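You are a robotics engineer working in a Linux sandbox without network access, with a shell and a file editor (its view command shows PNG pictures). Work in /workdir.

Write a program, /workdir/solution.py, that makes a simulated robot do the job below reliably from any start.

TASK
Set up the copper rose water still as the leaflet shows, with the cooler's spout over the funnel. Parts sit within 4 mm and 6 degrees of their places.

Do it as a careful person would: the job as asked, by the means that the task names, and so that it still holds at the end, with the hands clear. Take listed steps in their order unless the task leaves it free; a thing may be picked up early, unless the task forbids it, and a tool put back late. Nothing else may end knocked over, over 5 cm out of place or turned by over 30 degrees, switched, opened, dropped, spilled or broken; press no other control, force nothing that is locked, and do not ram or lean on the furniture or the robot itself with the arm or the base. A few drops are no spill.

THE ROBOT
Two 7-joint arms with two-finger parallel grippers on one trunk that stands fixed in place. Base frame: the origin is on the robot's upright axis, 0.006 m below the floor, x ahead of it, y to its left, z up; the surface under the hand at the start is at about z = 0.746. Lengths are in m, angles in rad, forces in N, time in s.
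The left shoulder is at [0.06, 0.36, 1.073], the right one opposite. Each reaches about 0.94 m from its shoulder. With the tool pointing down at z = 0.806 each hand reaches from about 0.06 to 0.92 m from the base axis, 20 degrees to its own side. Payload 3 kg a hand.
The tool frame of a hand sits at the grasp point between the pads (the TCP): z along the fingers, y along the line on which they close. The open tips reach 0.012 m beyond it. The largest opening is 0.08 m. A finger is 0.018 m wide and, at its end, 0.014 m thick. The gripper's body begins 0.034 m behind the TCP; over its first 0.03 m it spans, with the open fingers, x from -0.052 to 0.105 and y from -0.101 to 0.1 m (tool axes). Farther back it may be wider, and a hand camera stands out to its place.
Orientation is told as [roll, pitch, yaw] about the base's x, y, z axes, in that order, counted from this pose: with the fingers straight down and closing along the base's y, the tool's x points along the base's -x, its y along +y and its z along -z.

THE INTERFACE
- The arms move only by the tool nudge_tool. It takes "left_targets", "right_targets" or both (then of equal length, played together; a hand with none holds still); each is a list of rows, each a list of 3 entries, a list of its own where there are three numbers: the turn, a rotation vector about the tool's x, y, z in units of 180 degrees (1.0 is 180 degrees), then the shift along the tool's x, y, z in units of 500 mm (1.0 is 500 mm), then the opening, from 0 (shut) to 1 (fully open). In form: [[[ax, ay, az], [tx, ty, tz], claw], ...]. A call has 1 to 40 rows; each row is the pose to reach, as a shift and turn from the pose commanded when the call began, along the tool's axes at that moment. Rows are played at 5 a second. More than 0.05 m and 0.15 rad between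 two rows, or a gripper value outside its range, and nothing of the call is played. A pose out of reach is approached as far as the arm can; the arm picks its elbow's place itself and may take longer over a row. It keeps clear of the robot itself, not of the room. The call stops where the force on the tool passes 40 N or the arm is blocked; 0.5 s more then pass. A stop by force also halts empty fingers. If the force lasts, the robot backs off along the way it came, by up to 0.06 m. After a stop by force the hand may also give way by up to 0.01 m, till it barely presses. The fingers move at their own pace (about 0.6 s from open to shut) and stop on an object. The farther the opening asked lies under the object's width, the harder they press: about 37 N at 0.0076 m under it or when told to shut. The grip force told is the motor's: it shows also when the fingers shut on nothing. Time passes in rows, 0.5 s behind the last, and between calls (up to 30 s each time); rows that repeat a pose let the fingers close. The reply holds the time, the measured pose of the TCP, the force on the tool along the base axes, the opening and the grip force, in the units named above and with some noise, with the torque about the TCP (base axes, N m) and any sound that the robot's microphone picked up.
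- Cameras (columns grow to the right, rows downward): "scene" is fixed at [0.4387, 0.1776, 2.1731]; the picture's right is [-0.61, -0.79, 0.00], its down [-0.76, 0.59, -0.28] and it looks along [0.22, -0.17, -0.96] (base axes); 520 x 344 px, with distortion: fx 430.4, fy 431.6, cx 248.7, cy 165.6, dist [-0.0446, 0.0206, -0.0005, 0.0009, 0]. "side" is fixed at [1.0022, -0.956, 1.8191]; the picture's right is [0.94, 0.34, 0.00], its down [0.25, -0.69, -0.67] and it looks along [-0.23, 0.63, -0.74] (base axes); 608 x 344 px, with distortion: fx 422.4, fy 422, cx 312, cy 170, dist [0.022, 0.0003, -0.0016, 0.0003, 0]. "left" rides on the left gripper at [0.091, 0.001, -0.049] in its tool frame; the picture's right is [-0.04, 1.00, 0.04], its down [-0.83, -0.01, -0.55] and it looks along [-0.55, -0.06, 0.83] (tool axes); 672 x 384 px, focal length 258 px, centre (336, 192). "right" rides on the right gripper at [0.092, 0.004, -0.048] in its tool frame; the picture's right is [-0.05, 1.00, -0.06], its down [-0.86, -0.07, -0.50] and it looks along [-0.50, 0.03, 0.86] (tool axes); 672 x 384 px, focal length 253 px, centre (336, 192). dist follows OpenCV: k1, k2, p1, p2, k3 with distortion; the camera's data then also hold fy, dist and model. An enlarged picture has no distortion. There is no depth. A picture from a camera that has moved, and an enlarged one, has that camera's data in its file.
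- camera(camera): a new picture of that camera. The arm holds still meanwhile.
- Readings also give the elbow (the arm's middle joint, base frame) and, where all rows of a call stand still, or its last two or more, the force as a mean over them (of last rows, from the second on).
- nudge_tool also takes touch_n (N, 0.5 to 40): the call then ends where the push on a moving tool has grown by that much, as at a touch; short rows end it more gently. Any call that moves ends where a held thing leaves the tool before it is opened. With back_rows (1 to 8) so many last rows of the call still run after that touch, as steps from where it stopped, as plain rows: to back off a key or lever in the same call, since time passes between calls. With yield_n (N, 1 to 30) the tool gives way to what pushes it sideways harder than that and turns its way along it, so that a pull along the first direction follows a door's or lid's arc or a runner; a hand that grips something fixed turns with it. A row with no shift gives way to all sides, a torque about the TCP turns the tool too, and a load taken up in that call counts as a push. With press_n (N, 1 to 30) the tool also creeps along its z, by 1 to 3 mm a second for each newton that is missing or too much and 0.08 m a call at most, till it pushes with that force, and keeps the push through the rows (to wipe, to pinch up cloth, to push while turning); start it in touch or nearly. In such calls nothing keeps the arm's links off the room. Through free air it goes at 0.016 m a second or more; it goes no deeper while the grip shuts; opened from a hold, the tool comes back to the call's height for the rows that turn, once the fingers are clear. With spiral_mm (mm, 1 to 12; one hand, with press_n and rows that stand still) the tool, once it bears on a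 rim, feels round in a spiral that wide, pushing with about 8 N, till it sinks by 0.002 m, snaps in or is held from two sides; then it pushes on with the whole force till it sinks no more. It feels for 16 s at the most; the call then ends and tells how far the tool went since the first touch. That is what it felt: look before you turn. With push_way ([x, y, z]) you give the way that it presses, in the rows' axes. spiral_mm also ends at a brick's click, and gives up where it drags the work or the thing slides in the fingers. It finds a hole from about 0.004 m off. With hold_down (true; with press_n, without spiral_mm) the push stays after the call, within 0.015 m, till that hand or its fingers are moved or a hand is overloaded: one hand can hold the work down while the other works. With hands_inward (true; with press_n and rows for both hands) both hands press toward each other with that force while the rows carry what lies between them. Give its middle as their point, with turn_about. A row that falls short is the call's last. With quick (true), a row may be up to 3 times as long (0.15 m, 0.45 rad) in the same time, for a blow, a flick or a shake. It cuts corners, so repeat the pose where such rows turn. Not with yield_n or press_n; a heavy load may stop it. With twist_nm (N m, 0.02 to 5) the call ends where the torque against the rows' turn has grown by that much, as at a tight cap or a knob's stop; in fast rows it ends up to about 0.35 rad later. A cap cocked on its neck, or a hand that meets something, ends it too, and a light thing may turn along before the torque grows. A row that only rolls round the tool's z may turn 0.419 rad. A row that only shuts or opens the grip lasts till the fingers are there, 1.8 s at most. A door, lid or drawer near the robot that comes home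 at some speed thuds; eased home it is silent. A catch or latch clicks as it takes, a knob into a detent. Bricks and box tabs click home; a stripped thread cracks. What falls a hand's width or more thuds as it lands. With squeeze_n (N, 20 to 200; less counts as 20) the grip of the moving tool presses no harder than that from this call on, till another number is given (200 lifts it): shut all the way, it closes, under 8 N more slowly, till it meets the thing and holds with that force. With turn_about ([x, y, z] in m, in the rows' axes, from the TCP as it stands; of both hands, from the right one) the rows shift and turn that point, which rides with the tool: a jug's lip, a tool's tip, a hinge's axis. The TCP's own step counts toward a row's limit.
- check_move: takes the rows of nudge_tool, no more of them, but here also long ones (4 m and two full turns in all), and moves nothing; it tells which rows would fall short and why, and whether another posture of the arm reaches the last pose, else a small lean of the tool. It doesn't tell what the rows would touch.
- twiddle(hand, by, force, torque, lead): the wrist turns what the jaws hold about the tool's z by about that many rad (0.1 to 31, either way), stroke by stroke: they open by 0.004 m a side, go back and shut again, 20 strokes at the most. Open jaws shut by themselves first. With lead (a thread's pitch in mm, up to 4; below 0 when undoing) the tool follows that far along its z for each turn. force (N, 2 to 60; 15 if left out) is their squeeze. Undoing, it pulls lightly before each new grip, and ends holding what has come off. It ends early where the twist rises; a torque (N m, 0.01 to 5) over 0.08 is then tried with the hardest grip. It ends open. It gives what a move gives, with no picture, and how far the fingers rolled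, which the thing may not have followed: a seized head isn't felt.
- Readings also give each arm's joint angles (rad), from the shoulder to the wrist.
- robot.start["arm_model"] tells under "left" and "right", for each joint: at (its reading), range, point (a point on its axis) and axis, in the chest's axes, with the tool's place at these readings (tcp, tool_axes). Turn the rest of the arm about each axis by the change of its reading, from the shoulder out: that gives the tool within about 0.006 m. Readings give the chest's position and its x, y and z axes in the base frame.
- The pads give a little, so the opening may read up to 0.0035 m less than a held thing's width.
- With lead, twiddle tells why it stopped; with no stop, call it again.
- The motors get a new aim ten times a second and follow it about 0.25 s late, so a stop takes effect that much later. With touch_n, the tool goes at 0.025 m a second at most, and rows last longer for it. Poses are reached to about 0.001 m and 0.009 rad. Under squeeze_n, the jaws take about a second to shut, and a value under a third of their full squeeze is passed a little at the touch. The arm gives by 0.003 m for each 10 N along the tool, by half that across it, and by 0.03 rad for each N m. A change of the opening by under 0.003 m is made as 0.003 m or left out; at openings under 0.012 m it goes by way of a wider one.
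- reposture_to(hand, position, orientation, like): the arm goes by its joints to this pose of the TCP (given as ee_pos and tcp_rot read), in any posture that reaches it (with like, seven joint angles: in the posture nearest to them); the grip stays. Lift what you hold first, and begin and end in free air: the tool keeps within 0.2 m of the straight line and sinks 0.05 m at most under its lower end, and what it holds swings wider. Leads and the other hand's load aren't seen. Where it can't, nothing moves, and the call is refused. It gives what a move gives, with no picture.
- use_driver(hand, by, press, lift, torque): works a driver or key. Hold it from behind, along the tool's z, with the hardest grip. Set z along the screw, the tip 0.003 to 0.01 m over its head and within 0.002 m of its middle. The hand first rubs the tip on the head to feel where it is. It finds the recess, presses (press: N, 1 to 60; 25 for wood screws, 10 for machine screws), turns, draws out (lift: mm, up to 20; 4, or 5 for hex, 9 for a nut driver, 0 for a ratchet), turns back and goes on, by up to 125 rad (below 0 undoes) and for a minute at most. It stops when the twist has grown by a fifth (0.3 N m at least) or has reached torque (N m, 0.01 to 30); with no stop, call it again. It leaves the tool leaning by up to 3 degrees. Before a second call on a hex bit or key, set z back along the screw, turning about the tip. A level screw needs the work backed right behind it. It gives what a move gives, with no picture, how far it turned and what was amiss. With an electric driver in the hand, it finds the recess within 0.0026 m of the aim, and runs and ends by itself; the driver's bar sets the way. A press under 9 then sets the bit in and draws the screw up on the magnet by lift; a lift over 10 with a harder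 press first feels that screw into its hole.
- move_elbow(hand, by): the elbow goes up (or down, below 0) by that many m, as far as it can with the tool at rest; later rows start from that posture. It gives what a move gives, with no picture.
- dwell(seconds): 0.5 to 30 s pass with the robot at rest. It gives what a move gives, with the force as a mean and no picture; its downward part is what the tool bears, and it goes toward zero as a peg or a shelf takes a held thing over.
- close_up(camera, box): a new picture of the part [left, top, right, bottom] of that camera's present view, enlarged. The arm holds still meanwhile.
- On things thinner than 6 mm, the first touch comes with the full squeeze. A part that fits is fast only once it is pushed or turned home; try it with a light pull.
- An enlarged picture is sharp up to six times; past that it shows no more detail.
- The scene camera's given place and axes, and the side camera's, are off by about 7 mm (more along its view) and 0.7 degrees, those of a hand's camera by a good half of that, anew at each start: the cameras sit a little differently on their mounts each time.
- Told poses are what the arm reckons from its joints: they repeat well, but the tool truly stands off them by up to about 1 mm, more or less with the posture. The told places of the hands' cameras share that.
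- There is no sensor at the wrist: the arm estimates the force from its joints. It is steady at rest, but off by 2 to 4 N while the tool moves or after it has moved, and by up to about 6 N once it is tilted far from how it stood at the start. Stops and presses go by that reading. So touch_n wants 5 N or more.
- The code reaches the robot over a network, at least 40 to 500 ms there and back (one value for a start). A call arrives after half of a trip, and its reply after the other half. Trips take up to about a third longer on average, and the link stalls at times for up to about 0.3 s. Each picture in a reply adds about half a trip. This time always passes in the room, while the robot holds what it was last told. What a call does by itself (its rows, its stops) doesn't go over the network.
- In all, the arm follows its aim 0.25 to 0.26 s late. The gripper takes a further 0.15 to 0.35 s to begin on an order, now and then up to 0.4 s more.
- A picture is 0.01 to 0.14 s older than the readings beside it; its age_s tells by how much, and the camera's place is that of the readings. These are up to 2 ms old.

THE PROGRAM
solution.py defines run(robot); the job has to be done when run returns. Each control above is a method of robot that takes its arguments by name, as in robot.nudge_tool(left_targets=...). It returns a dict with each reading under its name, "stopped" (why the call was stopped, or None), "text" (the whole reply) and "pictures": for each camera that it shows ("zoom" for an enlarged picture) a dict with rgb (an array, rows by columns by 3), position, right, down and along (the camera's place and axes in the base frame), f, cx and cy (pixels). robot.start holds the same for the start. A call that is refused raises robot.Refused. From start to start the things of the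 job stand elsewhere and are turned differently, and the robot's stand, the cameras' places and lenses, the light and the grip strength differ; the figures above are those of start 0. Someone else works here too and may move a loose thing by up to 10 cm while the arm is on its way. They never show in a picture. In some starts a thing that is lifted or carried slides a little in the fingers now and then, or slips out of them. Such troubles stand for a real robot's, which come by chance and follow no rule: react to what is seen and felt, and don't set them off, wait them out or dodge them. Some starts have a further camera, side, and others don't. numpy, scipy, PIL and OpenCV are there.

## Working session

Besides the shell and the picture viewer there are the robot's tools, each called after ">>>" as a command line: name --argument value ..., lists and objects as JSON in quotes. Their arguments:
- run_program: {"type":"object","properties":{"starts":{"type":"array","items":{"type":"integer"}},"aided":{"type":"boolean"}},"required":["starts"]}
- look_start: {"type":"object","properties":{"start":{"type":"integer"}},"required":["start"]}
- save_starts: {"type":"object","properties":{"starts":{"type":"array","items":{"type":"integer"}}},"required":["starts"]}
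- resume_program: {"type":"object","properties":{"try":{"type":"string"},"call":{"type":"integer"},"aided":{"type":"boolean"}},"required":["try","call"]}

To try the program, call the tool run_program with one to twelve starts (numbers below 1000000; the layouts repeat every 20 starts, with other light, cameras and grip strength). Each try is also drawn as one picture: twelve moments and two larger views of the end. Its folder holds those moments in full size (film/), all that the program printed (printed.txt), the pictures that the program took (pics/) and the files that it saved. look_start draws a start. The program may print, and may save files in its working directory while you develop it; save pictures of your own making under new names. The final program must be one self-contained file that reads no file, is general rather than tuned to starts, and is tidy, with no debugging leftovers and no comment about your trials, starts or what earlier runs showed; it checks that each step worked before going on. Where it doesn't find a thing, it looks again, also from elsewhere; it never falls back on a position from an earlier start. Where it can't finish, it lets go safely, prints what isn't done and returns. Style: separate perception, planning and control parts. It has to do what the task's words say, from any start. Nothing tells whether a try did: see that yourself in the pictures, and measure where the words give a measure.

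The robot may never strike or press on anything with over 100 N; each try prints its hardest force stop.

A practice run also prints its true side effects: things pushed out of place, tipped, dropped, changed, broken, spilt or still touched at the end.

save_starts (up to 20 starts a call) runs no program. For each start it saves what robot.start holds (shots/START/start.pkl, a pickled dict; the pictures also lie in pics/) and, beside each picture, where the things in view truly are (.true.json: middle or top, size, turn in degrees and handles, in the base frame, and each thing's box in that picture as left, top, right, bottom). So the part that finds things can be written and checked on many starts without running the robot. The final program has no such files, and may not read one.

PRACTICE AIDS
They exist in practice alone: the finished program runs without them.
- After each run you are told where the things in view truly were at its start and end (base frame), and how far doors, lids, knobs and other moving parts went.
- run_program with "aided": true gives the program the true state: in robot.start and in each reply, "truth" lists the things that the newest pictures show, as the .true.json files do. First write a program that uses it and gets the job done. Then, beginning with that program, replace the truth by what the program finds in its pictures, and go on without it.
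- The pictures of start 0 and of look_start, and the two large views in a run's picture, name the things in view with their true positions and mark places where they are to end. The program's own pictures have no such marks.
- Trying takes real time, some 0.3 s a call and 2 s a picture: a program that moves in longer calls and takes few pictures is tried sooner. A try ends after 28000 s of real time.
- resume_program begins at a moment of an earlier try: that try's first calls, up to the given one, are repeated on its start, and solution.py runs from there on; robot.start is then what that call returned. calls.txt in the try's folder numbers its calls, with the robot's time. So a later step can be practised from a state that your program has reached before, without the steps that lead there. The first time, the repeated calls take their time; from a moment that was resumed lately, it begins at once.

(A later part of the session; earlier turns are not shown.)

```bash
cd /workdir && cat src/60_plan.py
```

```text
# ======================================================================================
# Planning: grips and ways
# ======================================================================================


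def openings(hold, scale):
    """The jaws' opening to come to the part, on it, and to let it go."""
    width = hold.width * MM * scale
    if hold.from_inside:
        width -= 2 * FINGERTIP_THICKNESS
        return width - hold.gape * MM, width, width - hold.play * MM
    return min(width + hold.gape * MM, FULL_OPENING), width, width + hold.play * MM


def raised(poses, height):
    poses = poses.copy()
    poses[..., 2, 3] += height
    return poses


def vantage(point, tool, distance):
    """The tool pose, turned as the given one, whose camera sees the point past the fingers."""
    pose = tool.copy()
    pose[:3, 3] = point - tool[:3, :3] @ (CAMERA + distance * unit(np.array([-0.4, 0, 1])))
    return pose


def likenesses(shape):
    """Turns about the shape's axis after which it looks the same."""
    return np.array([frame(yaw=yaw) for yaw in np.arange(0, 6.28, shape.period or 10 * DEG)])


@dataclass(frozen=True)
class Transfer:
    """One hand takes a step's part to a spot or, with no spot, to its place."""
    step: Step
    spot: np.ndarray = None
    cost: float = np.inf
    side: str = None
    hold: Hold = None
    grip: np.ndarray = None     # the tool's pose in the part's frame
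    release: np.ndarray = None  # the tool's pose where it lets go
    sliding: tuple = ()  # the things that slide along over the table, if nothing is lifted


def cheapest(transfers):
    return min(transfers, key=lambda transfer: transfer.cost)


class Planner:
    USUAL_COST = 4.0
    ROOM = 0.02
    EASY_REACH = 0.927
    LONGEST_SLIDE = 0.041

    def __init__(self, scene, linkages):
        self.scene, self.linkages = scene, linkages
        self.failed = []  # the transfers that ended in a setback

    def gaps(self, side, poses, width, obstacles, load=None):
        """For each obstacle and tool pose, how far the arm and its load stay clear."""
        balls = hand_balls(width)
        if load is not None:
            balls = np.vstack([balls, np.insert(load.filling, 3, 4 * MM, axis=1)])
        forearm, radii = self.linkages[side].forearm_balls(poses)
        centres = np.einsum("nij,kj->nki", poses[:, :3, :3], balls[:, :3]) + poses[:, None, :3, 3]
        centres, radii = np.hstack([centres, forearm]), np.hstack([balls[:, 3], radii])
        other_arm = [Body(PARKED_ARM, frame(parking(other))) for other in SIDES if other != side]
        gaps = []
        for body in (*obstacles, *other_arm):
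            gap = norm(centres - body.middle) - body.shape.radius * body.scale
            near = gap - radii < 2 * self.ROOM
            if near.any():
                gap[near] = body.distance(centres[near])
            gaps.append((gap - radii).min(1))
        return np.array(gaps)

    def costs(self, side, poses, width, obstacles, rise, slack=0):
        """How awkward it is to come straight down to each tool pose; inf if impossible."""
        linkage = self.linkages[side]
        reach = np.minimum(linkage.spare_reach(poses), linkage.spare_reach(raised(poses, rise)))
        turn, lean = linkage.spare_turn(poses), angle_between(poses[:, :3, 2], -UP)
        camera_low, slant = poses[:, 2, 0] < 0, abs(poses[:, 2, 1])
        costs = (ramp(reach, 0.03, 0) ** 2 + 0.5 * ramp(turn, 0.3, 0) + 0.1 * (1 + poses[:, 0, 0])
                 + (lean / (30 * DEG)) ** 2 * np.where(camera_low, 1.0, 0.5) + (4 * slant) ** 2)
        too_steep = (lean > np.where(camera_low, 56, 80) * DEG) | (slant > 0.55)
        costs[(reach < -slack) | (turn < -15 * slack) | too_steep] = np.inf
        for height in (0, 0.03):
            possible = np.isfinite(costs)
            gaps = self.gaps(side, raised(poses[possible], height), width, obstacles)
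            costs[possible] += np.where(gaps > -slack, 1.5 * ramp(gaps, self.ROOM, 0) ** 2, np.inf).sum(0)
        return costs

    def _grips(self, hold, pose, pitches):
        """Tool poses in the frame of a part at the pose, for each pitch (rows) and place (columns).

        Thin and spare holds on a lying part are taken with the very tips, which stay off the table.
        """
        pitch = np.array(pitches)[:, None]
        corner = (abs(np.cos(pitch)) + abs(np.sin(pitch))) * 9 * MM
        by_the_tips = (hold.width < 15 or hold.spare) and abs(pose[2, 2]) < 0.6
        back = np.sign(pitch) * (corner - 4 * MM) * by_the_tips
        x, y, yaw = np.transpose(hold.places * np.array([MM * self.scene.scale] * 2 + [DEG]))
        z = hold.limit * MM * self.scene.scale + (-corner if hold.spare else corner)
        values = np.broadcast_arrays(x + back * np.cos(yaw), y + back * np.sin(yaw), z, 0, pitch, yaw)
        grips = tool_poses(np.stack(values, -1).reshape(-1, 6)) @ frame(-PAD_MIDDLE * UP)
        return grips.reshape(len(pitch), -1, 4, 4)

    def _grip_costs(self, side, step, hold, grips, pose, placing=False, slack=0):
        """The cost of each grip on the part when it is at the pose."""
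        wide, _, released = openings(hold, self.scene.scale)
        pose = raised(pose, placing * step.fall * MM)
        margins = {"walls": 0.012, **{other.name: 2.5 * MM for other in self.scene.undone}}
        obstacles = [replace(body, margin=margins.get(name, 0))
                     for name, body in self.scene.bodies.items() if name != step.name]
        obstacles.append(Body(step.shape, pose, self.scene.scale))
        costs = self.costs(side, pose @ grips.reshape(-1, 4, 4), released if placing else wide,
                           obstacles, step.depth * MM + 0.01 if placing else 0.05, slack)
        return costs.reshape(grips.shape[:-2])

    def _misgivings(self, step, releases):
        """A cost for letting go with the hand turned as it was in more than one failed transfer."""
        failures = sum(angle_between(releases[..., :3, 0], other.release[:3, 0]) < 20 * DEG
                       for other in self.failed if other.step.name == step.name)
        return 2 * np.maximum(failures - 1, 0)

    @staticmethod
    def _blindness(step, grips):
        """A cost for grips with which an end of the part is out of the camera's view."""
        ahead = inverse(grips)[..., 0, :] @ np.insert(step.shape.filling[:10], 3, 1, axis=1).T
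        return 2 * ramp(ahead.max(-1), 0.065, 0.095)

    def _best_move(self, step, start, spot=None):
        """The best transfer of the part from a pose to a spot, else to its place."""
        end = self.scene.goal(step) if spot is None else spot
        steepest = 54 + 6 * round(tilt_of(start) / (6 * DEG))
        moves = [Transfer(step, spot)]
        holds = [hold for hold in step.holds if not hold.spare or tilt_of(start) > 20 * DEG]
        for hold, side in itertools.product(holds, SIDES):
            grips = self._grips(hold, start, np.arange(-steepest, steepest + 1, 6) * DEG)
            taking = self._grip_costs(side, step, hold, grips, start) + self._blindness(step, grips)
            if not step.shape.period:
                taking[taking > taking.min(1, keepdims=True)] = np.inf
            grips, taking = grips[np.isfinite(taking)], taking[np.isfinite(taking)]
            if len(grips):
                releases = likenesses(step.shape) @ grips[:, None]
                costs = (taking[:, None] + self._grip_costs(side, step, hold, releases, end, spot is None)
                         + self._misgivings(step, end @ releases))
                i, j = np.unravel_index(costs.argmin(), costs.shape)
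                moves.append(Transfer(step, spot, costs[i, j] + hold.cost, side, hold, grips[i],
                                      end @ releases[i, j]))
        return cheapest(moves)

    def _by_way_of(self, step, start, stops):
        """The best transfer to the part's place or to a stop, whose cost is that from there on."""
        moves = [self._best_move(step, start)]
        for stop in stops:
            if stop.cost < moves[0].cost:
                move = self._best_move(stop.step, start, stop.spot)
                moves.append(replace(move, cost=move.cost + stop.cost))
        return cheapest(moves)

    def _standing_stops(self, step):
        """The part stood on the table."""
        if np.isinf(step.standing_cost):
            return []
        lean = min(tilt_of(self.scene.bodies[step.name].pose), 60 * DEG)
        return [Transfer(step, spot, step.standing_cost + self._best_move(step, spot).cost)
                for spot in self.free_spots(step, lean=lean)]

    def _racking_stops(self, step):
        """The pipe stood in its rack, or in the rack's post alone and pointing any way."""
        stops, post = [], Joint("pipe rack", (0, 0, 40), (0, 0, 40))
        for yaw in np.array([0, *range(40, 321, 20)]) * DEG if post.host in self.scene.bodies else ():
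            pointer = Joint(post.host, (np.cos(yaw), np.sin(yaw), 40), (1, 0, 40))
            racking = replace(step, joints=[post, pointer])
            pipe = Body(step.shape, self.scene.goal(racking), self.scene.scale)
            others = self.scene.without("table", post.host, step.name)
            if (min(other.distance(pipe.filling).min() for other in others) > 0.012
                    and self.scene.bodies["table"].distance(pipe.outer((PILLAR_X * MM, 0, 0))) < 6 * MM):
                onward = self._best_move(step, pipe.pose).cost
                stops.append(Transfer(racking, cost=self.USUAL_COST * (3 if yaw else 1) + onward))
        return stops

    def _move_or_regrip(self, step):
        """The transfer to the part's place, or else to where it can be gripped anew."""
        start = self.scene.bodies[step.name].pose
        plan = self._best_move(step, start)
        if plan.cost < min(step.standing_cost, 3 * self.USUAL_COST) + self.USUAL_COST:
            return plan
        if np.isinf(self._best_move(step, start, start).cost):
            return plan
        fallen = tilt_of(start) > 20 * DEG and len(step.shape.lies)
        stops = self._racking_stops(step) if fallen and step.name == "pipe" else self._standing_stops(step)
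        plan = self._by_way_of(step, start, stops)
        if fallen and plan.cost > 4 * self.USUAL_COST:
            lying = [Transfer(step, spot, self.USUAL_COST + self._by_way_of(step, spot, stops).cost)
                     for spot in self._lying_spots(step)]
            plan = cheapest([plan, self._by_way_of(step, start, lying)])
        return plan

    def _cost_among(self, step, bodies):
        """What the step would cost if the things stood as given."""
        return Planner(replace(self.scene, bodies=bodies), self.linkages)._move_or_regrip(step).cost

    def _clearing_moves(self, step):
        """Transfers that take a neighbour out of the way."""
        bodies = self.scene.bodies
        for other in STEPS:
            if (other.name in bodies and other.name not in (step.name, *self.scene.installed, *RACKED)
                    and norm(bodies[other.name].origin - bodies[step.name].origin) < 0.2):
                onward = self._cost_among(step, {n: b for n, b in bodies.items() if n != other.name})
                for spot in self.free_spots(other, away_from=step.name) if np.isfinite(onward) else ():
                    move = self._best_move(other, bodies[other.name].pose, spot)
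                    yield replace(move, cost=move.cost + onward + other.standing_cost)

    def _may_slide(self, names, motion):
        """Whether the motion keeps the first named body near its home and clear of all the rest."""
        body = self.scene.moved(names, motion)[names[0]]
        ends = np.linspace(body.shape.low, body.shape.high, 5)[1:4] * [1, 0, 0]
        way = norm(body.outer(ends) - body.at(self.scene.homes.get(names[0], body.pose)).outer(ends))
        points = body.outer(grid(*np.linspace(body.shape.low, body.shape.high, 9).T))
        return way.max() < self.LONGEST_SLIDE and all(
            other.distance(points).min() > 0.012 for other in self.scene.without("table", *names))

    def _rack_moves(self, step):
        """Slides of the pipe with its rack, after which the hand can lean the other way."""
        names, pipe = ("pipe rack", "pipe"), self.scene.bodies["pipe"]
        shifts = sorted(spread_over(0.04, 0.01), key=lambda shift: shift[0])
        for yaw in np.arange(-24, 25, 6) * DEG:
            motions = (frame(pipe.middle + shift, yaw) @ frame(-pipe.middle) for shift in shifts)
            motion = next((motion for motion in motions if self._may_slide(names, motion)), None)
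            if motion is not None:
                onward = self._cost_among(step, {**self.scene.bodies, **self.scene.moved(names, motion)})
                move = self._best_move(step, pipe.pose, motion @ pipe.pose)
                yield replace(move, cost=move.cost + onward + self.USUAL_COST, sliding=names)

    def _longest_reaches(self, motions):
        """For each motion of the board, how far a hand would then have to reach at the most."""
        shoulders = np.array([[linkage.shoulder] for linkage in self.linkages.values()])
        steps = [step for step in STEPS if step.name in self.scene.bodies]
        starts, seats = (np.array([scene.bodies[step.name].outer((step.holds[0].limit + 10) * MM * UP)
                                   for step in steps]) for scene in (self.scene, self.scene.finished()))
        able = (norm(starts - shoulders) < self.EASY_REACH) | [step.name not in RACKED for step in steps]
        able |= ~able.any(0)
        return np.array([np.where(able, norm(carry(motion, seats) - shoulders), np.inf).min(0).max()
                         for motion in motions])

    def _board_pulls(self):
        """Pulls at a collar that bring far seats nearer. The board's other end trails behind."""
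        board, shifts = self.scene.bodies["board"], spread_over(0.04, 4 * MM)
        collars = [board.outer(np.array([hold.places[0][0], 0, 0]) * MM) for hold in BOARD_STEP.holds]
        reach, = self._longest_reaches([np.eye(4)])
        for hold, collar, tail in zip(BOARD_STEP.holds, collars, collars[::-1]):
            step = replace(BOARD_STEP, holds=[hold])
            if reach < self.EASY_REACH or np.isinf(self._best_move(step, board.pose, board.pose).cost):
                continue
            yaws = np.angle((collar + shifts - tail) @ [1, 1j, 0] / ((collar - tail) @ [1, 1j, 0]))
            motions = [frame(collar + shift, yaw) @ frame(-collar) for shift, yaw in zip(shifts, yaws)]
            costs = np.maximum(self._longest_reaches(motions), self.EASY_REACH - 0.02) + 0.2 * norm(shifts)
            for i in np.argsort(costs)[:np.sum(costs < reach - 3 * MM)]:
                if self._may_slide(["board"], motions[i]):
                    move = self._best_move(step, board.pose, motions[i] @ board.pose)
                    if np.isfinite(move.cost):
                        yield replace(move, cost=costs[i], sliding=("board",))
                        break

    def _removal(self, step):
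        """The transfer that takes a part off the still again."""
        start, home = self.scene.bodies[step.name].pose, self.scene.homes.get(step.name)
        spots = self.free_spots(step) if home is None or step.name not in RACKED else [home]
        return cheapest([Transfer(step), *(self._best_move(step, start, spot) for spot in spots)])

    def transfer(self, step):
        """The next move toward getting the step done."""
        pulls = [] if self.scene.installed else list(self._board_pulls())
        if pulls:
            return cheapest(pulls)
        burdens = list(self.scene.resting_on(step.name))
        if burdens:
            return self._removal(burdens[-1])
        plan = self._move_or_regrip(step)
        if np.isinf(plan.cost):
            step = replace(step, holds=[replace(hold, gape=7, play=min(hold.play, 6)) for hold in step.holds])
            plan = self._move_or_regrip(step)
        if np.isinf(plan.cost):
            racked = step.name == "pipe" and self.scene.bodies["pipe"].upright
            plan = cheapest([plan, *self._clearing_moves(step), *(self._rack_moves(step) if racked else ())])
        return plan

    def _table_places(self, from_edge):
        """Places all over the table's near half, at height zero."""
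        places = grid(np.arange(from_edge, 0.34, 0.02), np.arange(-0.52, 0.53, 0.02), [0])
        return self.scene.bodies["table"].outer(places) * (1 - UP)

    def free_spots(self, step, tilt=0.0, lean=0.0, away_from=None):
        """Poses of the part on bare table, at that tilt, with room for a hand that leans so far."""
        table, part = self.scene.bodies["table"], self.scene.standing(step.shape).tipped(tilt)
        others, places = self.scene.without("table", step.name), self._table_places(0.06 if tilt else 0.05)
        if away_from:
            places = places[norm((places - self.scene.bodies[away_from].origin)[:, :2]) > 0.22]
        spots = np.array([displaced(copy.pose, place - part.middle * (1 - UP))
                          for copy in turned_copies(part, 45 * DEG) for place in places])
        points = np.einsum("nij,kj->nki", spots[:, :3, :3], part.scale * step.shape.filling[:30])
        room = np.min([body.distance(points + spots[:, None, :3, 3]).min(1) for body in others], 0)
        spots, room = spots[room > 0.015], room[room > 0.015]
        hold = step.holds[0]
        grips = self._grips(hold, part.pose, [abs(abs(tilt) - lean), -abs(abs(tilt) - lean)])[:, ::3]
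        tools = spots[:, None] @ grips[abs(angle_between((part.pose @ grips)[..., :3, 2], -UP) - lean) < DEG]
        costs = np.array([self.costs(side, tools.reshape(-1, 4, 4), openings(hold, part.scale)[0], others,
                                     0.05).reshape(tools.shape[:2]).min(1) for side in SIDES])
        inward, along, _ = table.inner(spots[:, :3, :3] @ step.shape.middle + spots[:, :3, 3]).T
        costs += 2 * ramp(room, 0.06, 0) + ramp(inward, 0.12, 0.05) + ramp(abs(along), 0.4, 0.55)
        chosen = []
        for cost in (costs.mean(0), costs.mean(0), *costs, *costs):
            for spot in chosen:
                alike = angle_between(spots[:, :3, 0], spot[:3, 0]) < 60 * DEG
                cost[alike & (norm(spots[:, :3, 3] - spot[:3, 3]) < 0.1)] = np.inf
            if np.isfinite(cost).any():
                chosen.append(spots[cost.argmin()])
        return chosen

    def _lying_spots(self, step):
        """Where to lay a fallen part down anew; one that is upside down is left to settle."""
        pose = self.scene.bodies[step.name].pose
        tilt = 102 * DEG if tilt_of(pose) > 135 * DEG else step.shape.lies[0]
        return self.free_spots(step, np.copysign(tilt, pose[2, 1]), 50 * DEG)

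    def turn_to_place(self, transfer, load, goal):
        """The turn of the held part, of those that look alike, that is best to place it with."""
        turns = likenesses(transfer.step.shape)
        grips = turns @ inverse(load.pose)
        changes = angle_between((goal @ grips)[:, :3, 1], transfer.release[:3, 1])
        for slack in (0, 2 * MM):
            costs = self._grip_costs(transfer.side, transfer.step, transfer.hold, grips, goal, True, slack)
            if np.isfinite(costs.min()):
                return turns[np.argmin(costs + changes)]
        raise Setback(f"the {transfer.step.name} can't be placed as it is held")

    def lift(self, part):
        """How far a part must rise to be well clear of what it stands in or by."""
        heights = np.arange(0, 0.1, 5 * MM)
        points = part.filling + heights[:, None, None] * UP
        room = np.min([body.distance(points).min(1) for body in self.scene.without()], 0)
        return heights[room < 4 * MM].max(initial=0) + 0.03

    def resting_pose(self, side, tool, width, load):
        """The nearest tool pose, turned as the given one, at which the load touches bare table."""
        held, linkage = load.at(tool @ load.pose), self.linkages[side]
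        shifts = self._table_places(0.09) - held.middle * (1 - UP) + (self.scene.level - held.bottom) * UP
        poses = np.array([displaced(tool, shift) for shift in shifts])
        room = self.gaps(side, poses, width, self.scene.without("table"), load).min(0)
        awkward = np.minimum(linkage.spare_reach(poses), linkage.spare_turn(poses)) < 0
        return poses[np.argmin(norm(shifts) + 4 * ramp(room, self.ROOM, -self.ROOM) + awkward)]

    def free_pose(self, side, pose, width, load=None):
        """The nearest tool pose, higher, closer in or off the wall, at which the hand has room."""
        shifts = grid(-np.arange(0, 0.13, 0.03), [0, -0.04, -0.08], np.arange(0, 0.25, 0.015))
        shifts = shifts[np.argsort(norm(shifts * [1, 4, 1]))]
        poses = self.linkages[side].within_reach(np.array([displaced(pose, shift) for shift in shifts]))
        room = self.gaps(side, poses, width, self.scene.without(), load).min(0)
        return poses[np.minimum(room, 0.7 * self.ROOM).argmax()]

    def way(self, side, start, goal, width, load=None):
        """Tool poses that lead from start to goal through free air; a load is carried low."""
        linkage, obstacles = self.linkages[side], self.scene.without()
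        ends = self.gaps(side, np.array([start, goal]), width, obstacles, load)

        def lack(poses):
            """How much room each pose lacks; near the way's ends less will do."""
            need = np.min([gap[:, None] + 0.25 * norm(poses[:, :3, 3] - end[:3, 3]) - 8 * MM
                           for gap, end in zip(ends.T, (start, goal))], 0)
            gaps = self.gaps(side, poses, width, obstacles, load)
            return np.max(np.minimum(need, self.ROOM) - gaps, 0, initial=0)

        ways = []
        for bend in (0, -0.05, 0.05, -0.1, 0.1, -0.17, -0.25) if load else (0, -0.08, -0.16, -0.24):
            poses = self._way_over(linkage, start, goal, bend, lack, low=load is not None)
            cost = self._risk(poses, load) if load else norm(np.diff(poses[:, :3, 3], axis=0)).sum()
            ways.append((lack(poses).max(), cost, poses))
        shortfall, _, poses = min(ways, key=lambda way: (max(way[0], 3 * MM), way[1]))
        if shortfall > self.ROOM / 2:
            raise NoWay(f"the {side} hand has no free way")
        return poses

    @staticmethod
    def _way_over(linkage, start, goal, bend, lack, low):
        """The way that bends outward by so much and climbs wherever room is lacking."""
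        first, last = linkage.values(start), linkage.values(goal)
        count = 2 + int(max((norm((last - first)[:2]) + abs(bend)) / 0.025, norm((last - first)[3:]) / 0.11))
        values = np.linspace(first, last, count)
        values[:, 0] = np.maximum(values[:, 0] + bend * np.sin(np.linspace(0, np.pi, count)),
                                  np.minimum(values[:, 0], 0.5))
        lower, higher = sorted([first[2], last[2]])
        values[1:-1, 2] = lower if low else np.maximum(values[1:-1, 2], min(higher, 1.1))
        tight = np.ones(count, bool)
        while tight.any() and values[tight, 2].min() < 1.3:
            tight[tight] = lack(linkage.within_reach(tool_poses(values[tight]))) > 0
            values[tight, 2] += 0.015
        apart = np.maximum(abs(np.arange(count) - np.arange(count)[:, None]) - 1, 0)
        values[:, 2] = np.max(values[:, 2] - apart * (0.05 if low else 0.015), 1)
        return linkage.within_reach(linkage.line(start, *tool_poses(values), goal, step=0.03))

    def _risk(self, poses, load):
        """The way's length, weighted by how far the load could fall and by what it might hit."""
        path = poses[:, :3, :3] @ load.middle + poses[:, :3, 3]
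        beneath = path * (1 - UP) + (self.scene.level + 5 * MM) * UP
        room = np.min([body.distance(beneath) for body in self.scene.without("table")], 0)
        from_edge = self.scene.bodies["table"].inner(beneath)[:, 0]
        harm = (path[:, 2] - self.scene.level) * (1 + 3 * ramp(room, 0.08, 0)) + ramp(from_edge, 0.1, 0)
        return harm[1:] @ norm(np.diff(path, axis=0))
```

```bash
cd /workdir && cat src/80_job.py
```

```text
# ======================================================================================
# Control: the job
# ======================================================================================

ROUGH_TABLE_HEIGHT = 0.742
# Tool x, y, pitch and yaw from which the left hand overlooks its half of the table.
LOOKOUTS = ((0.60, 0.32, 0, 0), (0.74, 0.36, 0.15, -1.57), (0.76, 0.26, 0.35, -3.0),
            (0.68, 0.12, 0, -1.3), (0.62, 0.08, 0, 0), (0.72, 0.12, 0, 1.2))


def lookouts(side, tours_made):
    """Tool poses that overlook one half of the table, from a little elsewhere each time."""
    sign, aside = SIDES[side], (0, 0, 0.07, -0.05)[tours_made % 4]
    return tool_poses([(x, sign * (y + aside) - 0.06, 1.03, 0, pitch, sign * yaw)
                       for x, y, pitch, yaw in LOOKOUTS])


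class Assembler:
    TOUCH = 7
    HOVER = 25 * MM
    TRIES = 8

    def __init__(self, robot):
        self.arms = {side: Arm(robot, side) for side in SIDES}
        self.scene = Scene()
        self.planner = Planner(self.scene, {side: arm.linkage for side, arm in self.arms.items()})
        self.tours_made = 0
        self.searched = defaultdict(list)  # for each lost part, where it was looked for in vain
        self.way_back = None  # the transfer that would return the held part, and its depth there

    # ---- moving about

    def travel(self, arm, pose):
        """Takes the hand through free air to the pose."""
        arm.fly(self.planner.way(arm.side, arm.aim, pose, max(arm.width, arm.opening), arm.load))

    def travel_near(self, arm, pose):
        width = max(arm.width, arm.opening)
        self.travel(arm, self.planner.free_pose(arm.side, pose, width, arm.load))

    @staticmethod
    def parked(arm):
        return norm(arm.pose[:3, 3] - parking(arm.side)) < 0.02

    def park(self, arm):
        if not self.parked(arm):
            self.travel(arm, tool_poses([*parking(arm.side), 0, 0, 0])[0])
            arm.straighten()

    def call_on(self, side):
        """The arm of that side, in a plain posture and with the other one out of its way."""
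        for arm in self.arms.values():
            if arm.side != side or arm.wryness > 0.4:
                self.park(arm)
        return self.arms[side]

    def tour(self, side):
        """Takes a hand to each of its lookouts in turn."""
        arm = self.call_on(side)
        arm.opening = FULL_OPENING
        for pose in lookouts(side, self.tours_made):
            self.travel_near(arm, pose)
            yield arm

    # ---- getting to know the table

    def get_acquainted(self):
        """Finds the table, the board and the parts, and how the cameras sit on the hands."""
        views, fingertips = {}, {}
        for side, arm in self.arms.items():
            pictures, tools = zip(*[(arm.picture(), arm.pose) for _ in self.tour(side)])
            fingertips[side] = fingertip_view(pictures), Body(OPEN_FINGERTIPS, tools[0])
            arm.mount = rough_mount(*fingertips[side])
            views[side] = [View(picture, arm.mount, fingers(tool, FULL_OPENING))
                           for picture, tool in zip(pictures, tools)]
        self.tours_made += 1
        all_views = sum(views.values(), [])
        table, _ = find_table(all_views, ROUGH_TABLE_HEIGHT)
        guess = Body(BOARD, frame((table.origin[2] + 0.021) * UP), 0.96)
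        guess, _ = Survey(all_views, table).find(guess, slack=5 * MM)
        boards = []
        for side, arm in reversed(self.arms.items()):
            close_views = [arm.look_at(guess.middle, 0.15) for _ in self.tour(side)]
            arm.mount, board, quality = fit_mount(close_views, guess, *fingertips[side], arm.mount)
            if quality < 0.6:
                raise Setback("the board was not found")
            boards.append(board)
            for view in views[side]:
                view.pose = view.told @ arm.mount
        board = replace(boards[0], scale=np.mean([board.scale for board in boards]))
        self.scene.furnish(all_views, table, board)
        self.scene.take_stock(Survey(all_views, self.scene.bodies["table"]))

    def look_around(self):
        """Looks the table over anew, and searches for the parts that are not where they were."""
        sides = sorted(SIDES, key=lambda side: self.parked(self.arms[side]))
        survey = Survey([arm.look() for side in sides for arm in self.tour(side)], self.scene.bodies["table"])
        self.tours_made += 1
        self.scene.update(survey)
        for step in STEPS:
            if step.name not in self.scene.bodies:
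                self.search(step, survey)

    def inspect(self, point, arm=None):
        """Close views of a place from three sides, or from as near to them as the hand gets."""
        arm = arm or self.call_on("left" if point[1] > 0 else "right")
        arm.opening, views = FULL_OPENING, []
        for tool in tool_poses([(0, 0, 0, 0, -0.15, yaw) for yaw in (-1.5, 0, 1.5)]):
            with suppress(NoWay):
                self.travel_near(arm, vantage(point, tool, 0.23))
            views.append(arm.look_at(point, 0.085))
        return views

    def search(self, step, survey):
        """Follows up the leads to a lost part, fresh ones first, till it is made out clearly."""
        def visits(place):
            return sum(norm(place - other) < 0.02 for other in self.searched[step.name])

        part, possible = self.scene.standing(step.shape), partial(self.scene.could_rest, step.name)
        finds = [(None, 0.55)]
        leads = self.scene.leads(step, survey, thorough=bool(self.searched[step.name]))
        for place in sorted(leads, key=visits)[:5]:
            self.searched[step.name].append(place)
            finds.append(find_fallen(self.inspect(place), part, place, self.scene.near(place), possible))
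            if finds[-1][1] > 0.62:
                break
        found, _ = max(finds, key=lambda find: find[1])
        if found:
            self.scene.bodies[step.name] = found
            self.searched[step.name].clear()

    def check_surroundings(self, arm):
        for name in self.scene.gone([arm.look()], 0.25):
            raise Setback(f"the {name} is not where it was")

    def measure(self, name, views, **options):
        if not self.scene.refine(name, views, **options):
            if name not in ("board", *self.scene.installed):
                self.scene.doubted.add(name)
            raise Setback(f"the {name} is not where it was")
        return self.scene.bodies[name]

    def examine(self, arm, name, tool, views=(), **options):
        """Measures a thing from over a tool pose, and from all round if its lugs don't show."""
        body = self.scene.bodies[name]
        self.travel_near(arm, vantage(body.middle, tool, 0.18))
        views = [*views, arm.look_at(body.corners)]
        body = self.measure(name, views, **options)
        if body.shape.lugs and lug_evidence(views, body, self.scene.around(name)) < 10:
            body = self.measure(name, self.inspect(body.middle, arm), **options)
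        return body

    def measure_hosts(self, arm, transfer):
        """Looks at each seat of the part from two sides, with the hand turned as it will be there."""
        for joint, mouth in zip(transfer.step.joints, self.scene.mouths(transfer.step)):
            pose, views = vantage(mouth, transfer.release, 0.15), []
            for aside in (-0.035, 0.035):
                self.travel_near(arm, pose @ frame((0, aside, 0)))
                views.append(arm.look_at(mouth, 0.05))
            self.measure(joint.host, views, pivot=mouth)

    # ---- taking a part

    def grasp(self, arm, transfer, wary):
        name, hold = transfer.step.name, transfer.hold
        wide, width, _ = openings(hold, self.scene.scale)
        part = self.examine(arm, name, self.scene.bodies[name].pose @ transfer.grip, tilt=0)
        arm.opening = wide
        self.travel(arm, raised(part.pose @ transfer.grip, 0.05))
        if wary:
            self.check_surroundings(arm)
        for _ in range(2):
            part = self.measure(name, [arm.look_at(part.corners)], tilt=0)
            target = part.pose @ transfer.grip
            if difference(arm.aim, target)[0] > 0.6 * MM:
                arm.move(target, 5 * MM, touch_n=10)
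            if difference(arm.pose, target)[0] > 3 * MM:
                raise Setback(f"the hand met something on its way down to the {name}")
        arm.set_opening(width + 0.01 if hold.from_inside else 0.0)
        if abs(arm.width - width) > 5 * MM:
            arm.set_opening(wide)
            raise Setback(f"the fingers missed the {name}")
        self.scene.forget(name)
        arm.load = Body(transfer.step.shape, inverse(arm.pose) @ part.pose, part.scale)

    def measure_load(self, arm, name):
        """Sees how the part sits in the fingers."""
        if arm.empty:
            raise Setback(f"the {name} slipped out of the fingers")
        held, quality = find_in_hand(arm.look_at_load(), arm.held, arm.pose)
        if quality < SEEN:
            raise Setback(f"the {name} was not made out in the fingers")
        arm.load = held.at(inverse(arm.pose) @ held.pose)

    # ---- placing a part

    def lower(self, arm, transfer, goal, depth, fall=0):
        """Brings the held part down to the goal, or to the fall over it; tells whether it got there."""
        def tool_at(height):
            return raised(goal @ inverse(arm.load.pose), height)

        leeway = 3 * MM if transfer.spot is None else 9 * MM
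        self.travel(arm, arm.linkage.within_reach(tool_at(depth + self.HOVER)[None])[0])
        self.measure_load(arm, transfer.step.name)
        if arm.move(tool_at(depth + 4 * MM), 4 * MM, touch_n=self.TOUCH):
            for push in (self.TOUCH, 2 * self.TOUCH):
                arm.move(tool_at(fall or -7 * MM), 2 * MM, touch_n=push)
                if arm.empty or abs(arm.held.origin[2] - goal[2, 3] - fall) < leeway:
                    return True
                if not find_in_hand(arm.look_at_load(), arm.held, arm.pose)[0].upright:
                    break
        arm.rise(goal[2, 3] + depth + self.HOVER - arm.held.origin[2])
        return False

    def set_down(self, arm, transfer):
        """Takes the held part to its place or spot, trying a little aside if need be; returns its pose."""
        step, in_place = transfer.step, transfer.spot is None
        depth, fall = np.array([step.depth, step.fall]) * MM * self.scene.scale * in_place
        for attempt in range(7 if in_place else 2):
            if attempt == 3:
                self.measure_hosts(arm, transfer)
            self.measure_load(arm, step.name)
            goal = self.scene.goal(step) if in_place else transfer.spot
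            goal = goal @ self.planner.turn_to_place(transfer, arm.load, goal)
            aside = carry(frame(yaw=2.4 * attempt), (MM if attempt else 0, 0, 0))
            if self.lower(arm, transfer, displaced(goal, aside), depth, fall):
                return goal
        raise Setback(f"the {step.name} does not go into its seat")

    def open_jaws(self, arm, hold):
        """Opens the jaws, a little higher up if they are hemmed in."""
        gripping, released = arm.opening, openings(hold, self.scene.scale)[2]
        arm.set_opening(released)
        for _ in range(3):
            if not arm.empty:
                arm.set_opening(gripping)
                arm.rise(3 * MM)
                arm.set_opening(released)
        arm.load = None

    def let_go(self, arm, transfer, pose):
        """Leaves the part and sees how it came to rest near the pose."""
        step = transfer.step
        self.open_jaws(arm, transfer.hold)
        shape = step.showing if step.showing and transfer.spot is None else step.shape
        part = self.scene.bodies[step.name] = Body(shape, pose, self.scene.scale)
        views = [arm.look_at(part.corners)]
        arm.rise(0.04)
        self.examine(arm, step.name, arm.aim, views, tilt=0.03)

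    def slide(self, arm, transfer):
        """Draws the held thing over the table toward its spot; returns the pose that it came to."""
        start = arm.held.pose
        target = transfer.spot @ inverse(arm.load.pose)
        arm.move(raised(target, arm.aim[2, 3] - target[2, 3]), 2 * MM, touch_n=15)
        pose = find_swivel(arm.look_at_load(), arm.held, arm.pose[:3, 3]).pose
        others = set(transfer.sliding) - {transfer.step.name}
        self.scene.bodies.update(self.scene.moved(others, pose @ inverse(start)))
        return pose

    def carry_out(self, transfer, wary=False):
        """Makes the transfer; if wary, only while everything in view is where it was."""
        arm = self.call_on(transfer.side)
        arm.opening = FULL_OPENING
        if transfer.spot is None:
            self.measure_hosts(arm, transfer)
            if wary:
                self.check_surroundings(arm)
        self.grasp(arm, transfer, wary)
        if transfer.sliding:
            self.let_go(arm, transfer, self.slide(arm, transfer))
            return
        lift = self.planner.lift(arm.held)
        self.way_back = replace(transfer, spot=arm.held.pose), lift - self.HOVER
        arm.rise(lift)
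        self.let_go(arm, transfer, self.set_down(arm, transfer))

    # ---- after a setback

    def put_back(self, arm):
        """Returns the held part to where it came from; tells whether that worked."""
        transfer, depth = self.way_back
        try:
            arrived = self.lower(arm, transfer, transfer.spot, depth)
        except Setback:
            return False
        if arrived:
            self.let_go(arm, transfer, transfer.spot)
        return arrived

    def put_aside(self, arm):
        """Lowers the held part till it touches bare table, and leaves it there."""
        transfer, _ = self.way_back
        with suppress(Setback):
            self.travel(arm, raised(self.planner.resting_pose(arm.side, arm.aim, arm.width, arm.load), 0.04))
        arm.move(raised(arm.aim, self.scene.level - arm.held.bottom - 0.01), 4 * MM, touch_n=self.TOUCH)
        self.open_jaws(arm, transfer.hold)
        arm.rise(0.1)

    def withdraw(self):
        """Empties the hands and takes them up, out of whatever they were at."""
        for arm in self.arms.values():
            if arm.load:
                self.scene.last_seen[self.way_back[0].step.name] = arm.held.middle
                if not arm.empty and not self.put_back(arm) and not arm.empty:
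                    self.put_aside(arm)
            arm.load = None
            if arm.pose[2, 3] < self.scene.level + 0.38:
                arm.move(arm.over(0.06), 6 * MM, touch_n=2 * self.TOUCH)

    # ---- the whole job

    def advance(self, step, wary):
        """Makes one move toward getting the step done, or notes that it is."""
        if step.name not in self.scene.bodies:
            raise Setback(f"the {step.name} was not found")
        if not self.scene.seated(step):
            transfer = self.planner.transfer(step)
            if np.isinf(transfer.cost):
                self.scene.doubted.add(step.name)
                raise Setback(f"no hand can bring the {step.name} to its place")
            try:
                self.carry_out(transfer, wary)
            except Setback:
                self.planner.failed.append(transfer)
                raise
        if self.scene.seated(step):
            self.scene.installed.append(step.name)

    def check_spout(self):
        """Tells whether the spout is still over the funnel; if not, the cooler counts as undone."""
        step = next(step for step in STEPS if step.name == "cooler")
        self.measure(step.name, self.inspect(self.scene.bodies[step.name].lugs.middle))
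        if not self.scene.seated(step):
            self.scene.installed.remove(step.name)
        return step.name in self.scene.installed

    def build(self):
        """Puts the parts in place in turn and looks them over; tells whether all was found right."""
        tries, unsure = Counter(), False
        while tries[len(self.scene.installed)] < self.TRIES:
            tries[len(self.scene.installed)] += 1
            try:
                if not self.scene.bodies:
                    self.get_acquainted()
                    unsure = any(step.name not in self.scene.bodies for step in STEPS)
                if unsure or not self.scene.undone:
                    self.withdraw()
                    self.look_around()
                if self.scene.undone:
                    self.advance(self.scene.undone[0], wary=not unsure)
                elif self.check_spout():
                    return True
                unsure = False
            except Setback as setback:
                print(f"Setback: {setback}.")
                unsure = True
        return False

    def stand_clear(self):
        self.withdraw()
        for arm in self.arms.values():
            self.park(arm)


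def run(robot):
    assembler = Assembler(robot)
    done = assembler.build()
    try:
        assembler.stand_clear()
    except Setback as setback:
        print(f"The hands are not parked: {setback}.")
    undone = [step.name for step in assembler.scene.undone] or ["the last check"]
    print("The still is set up." if done else f"Not done: {', '.join(undone)}.")
```

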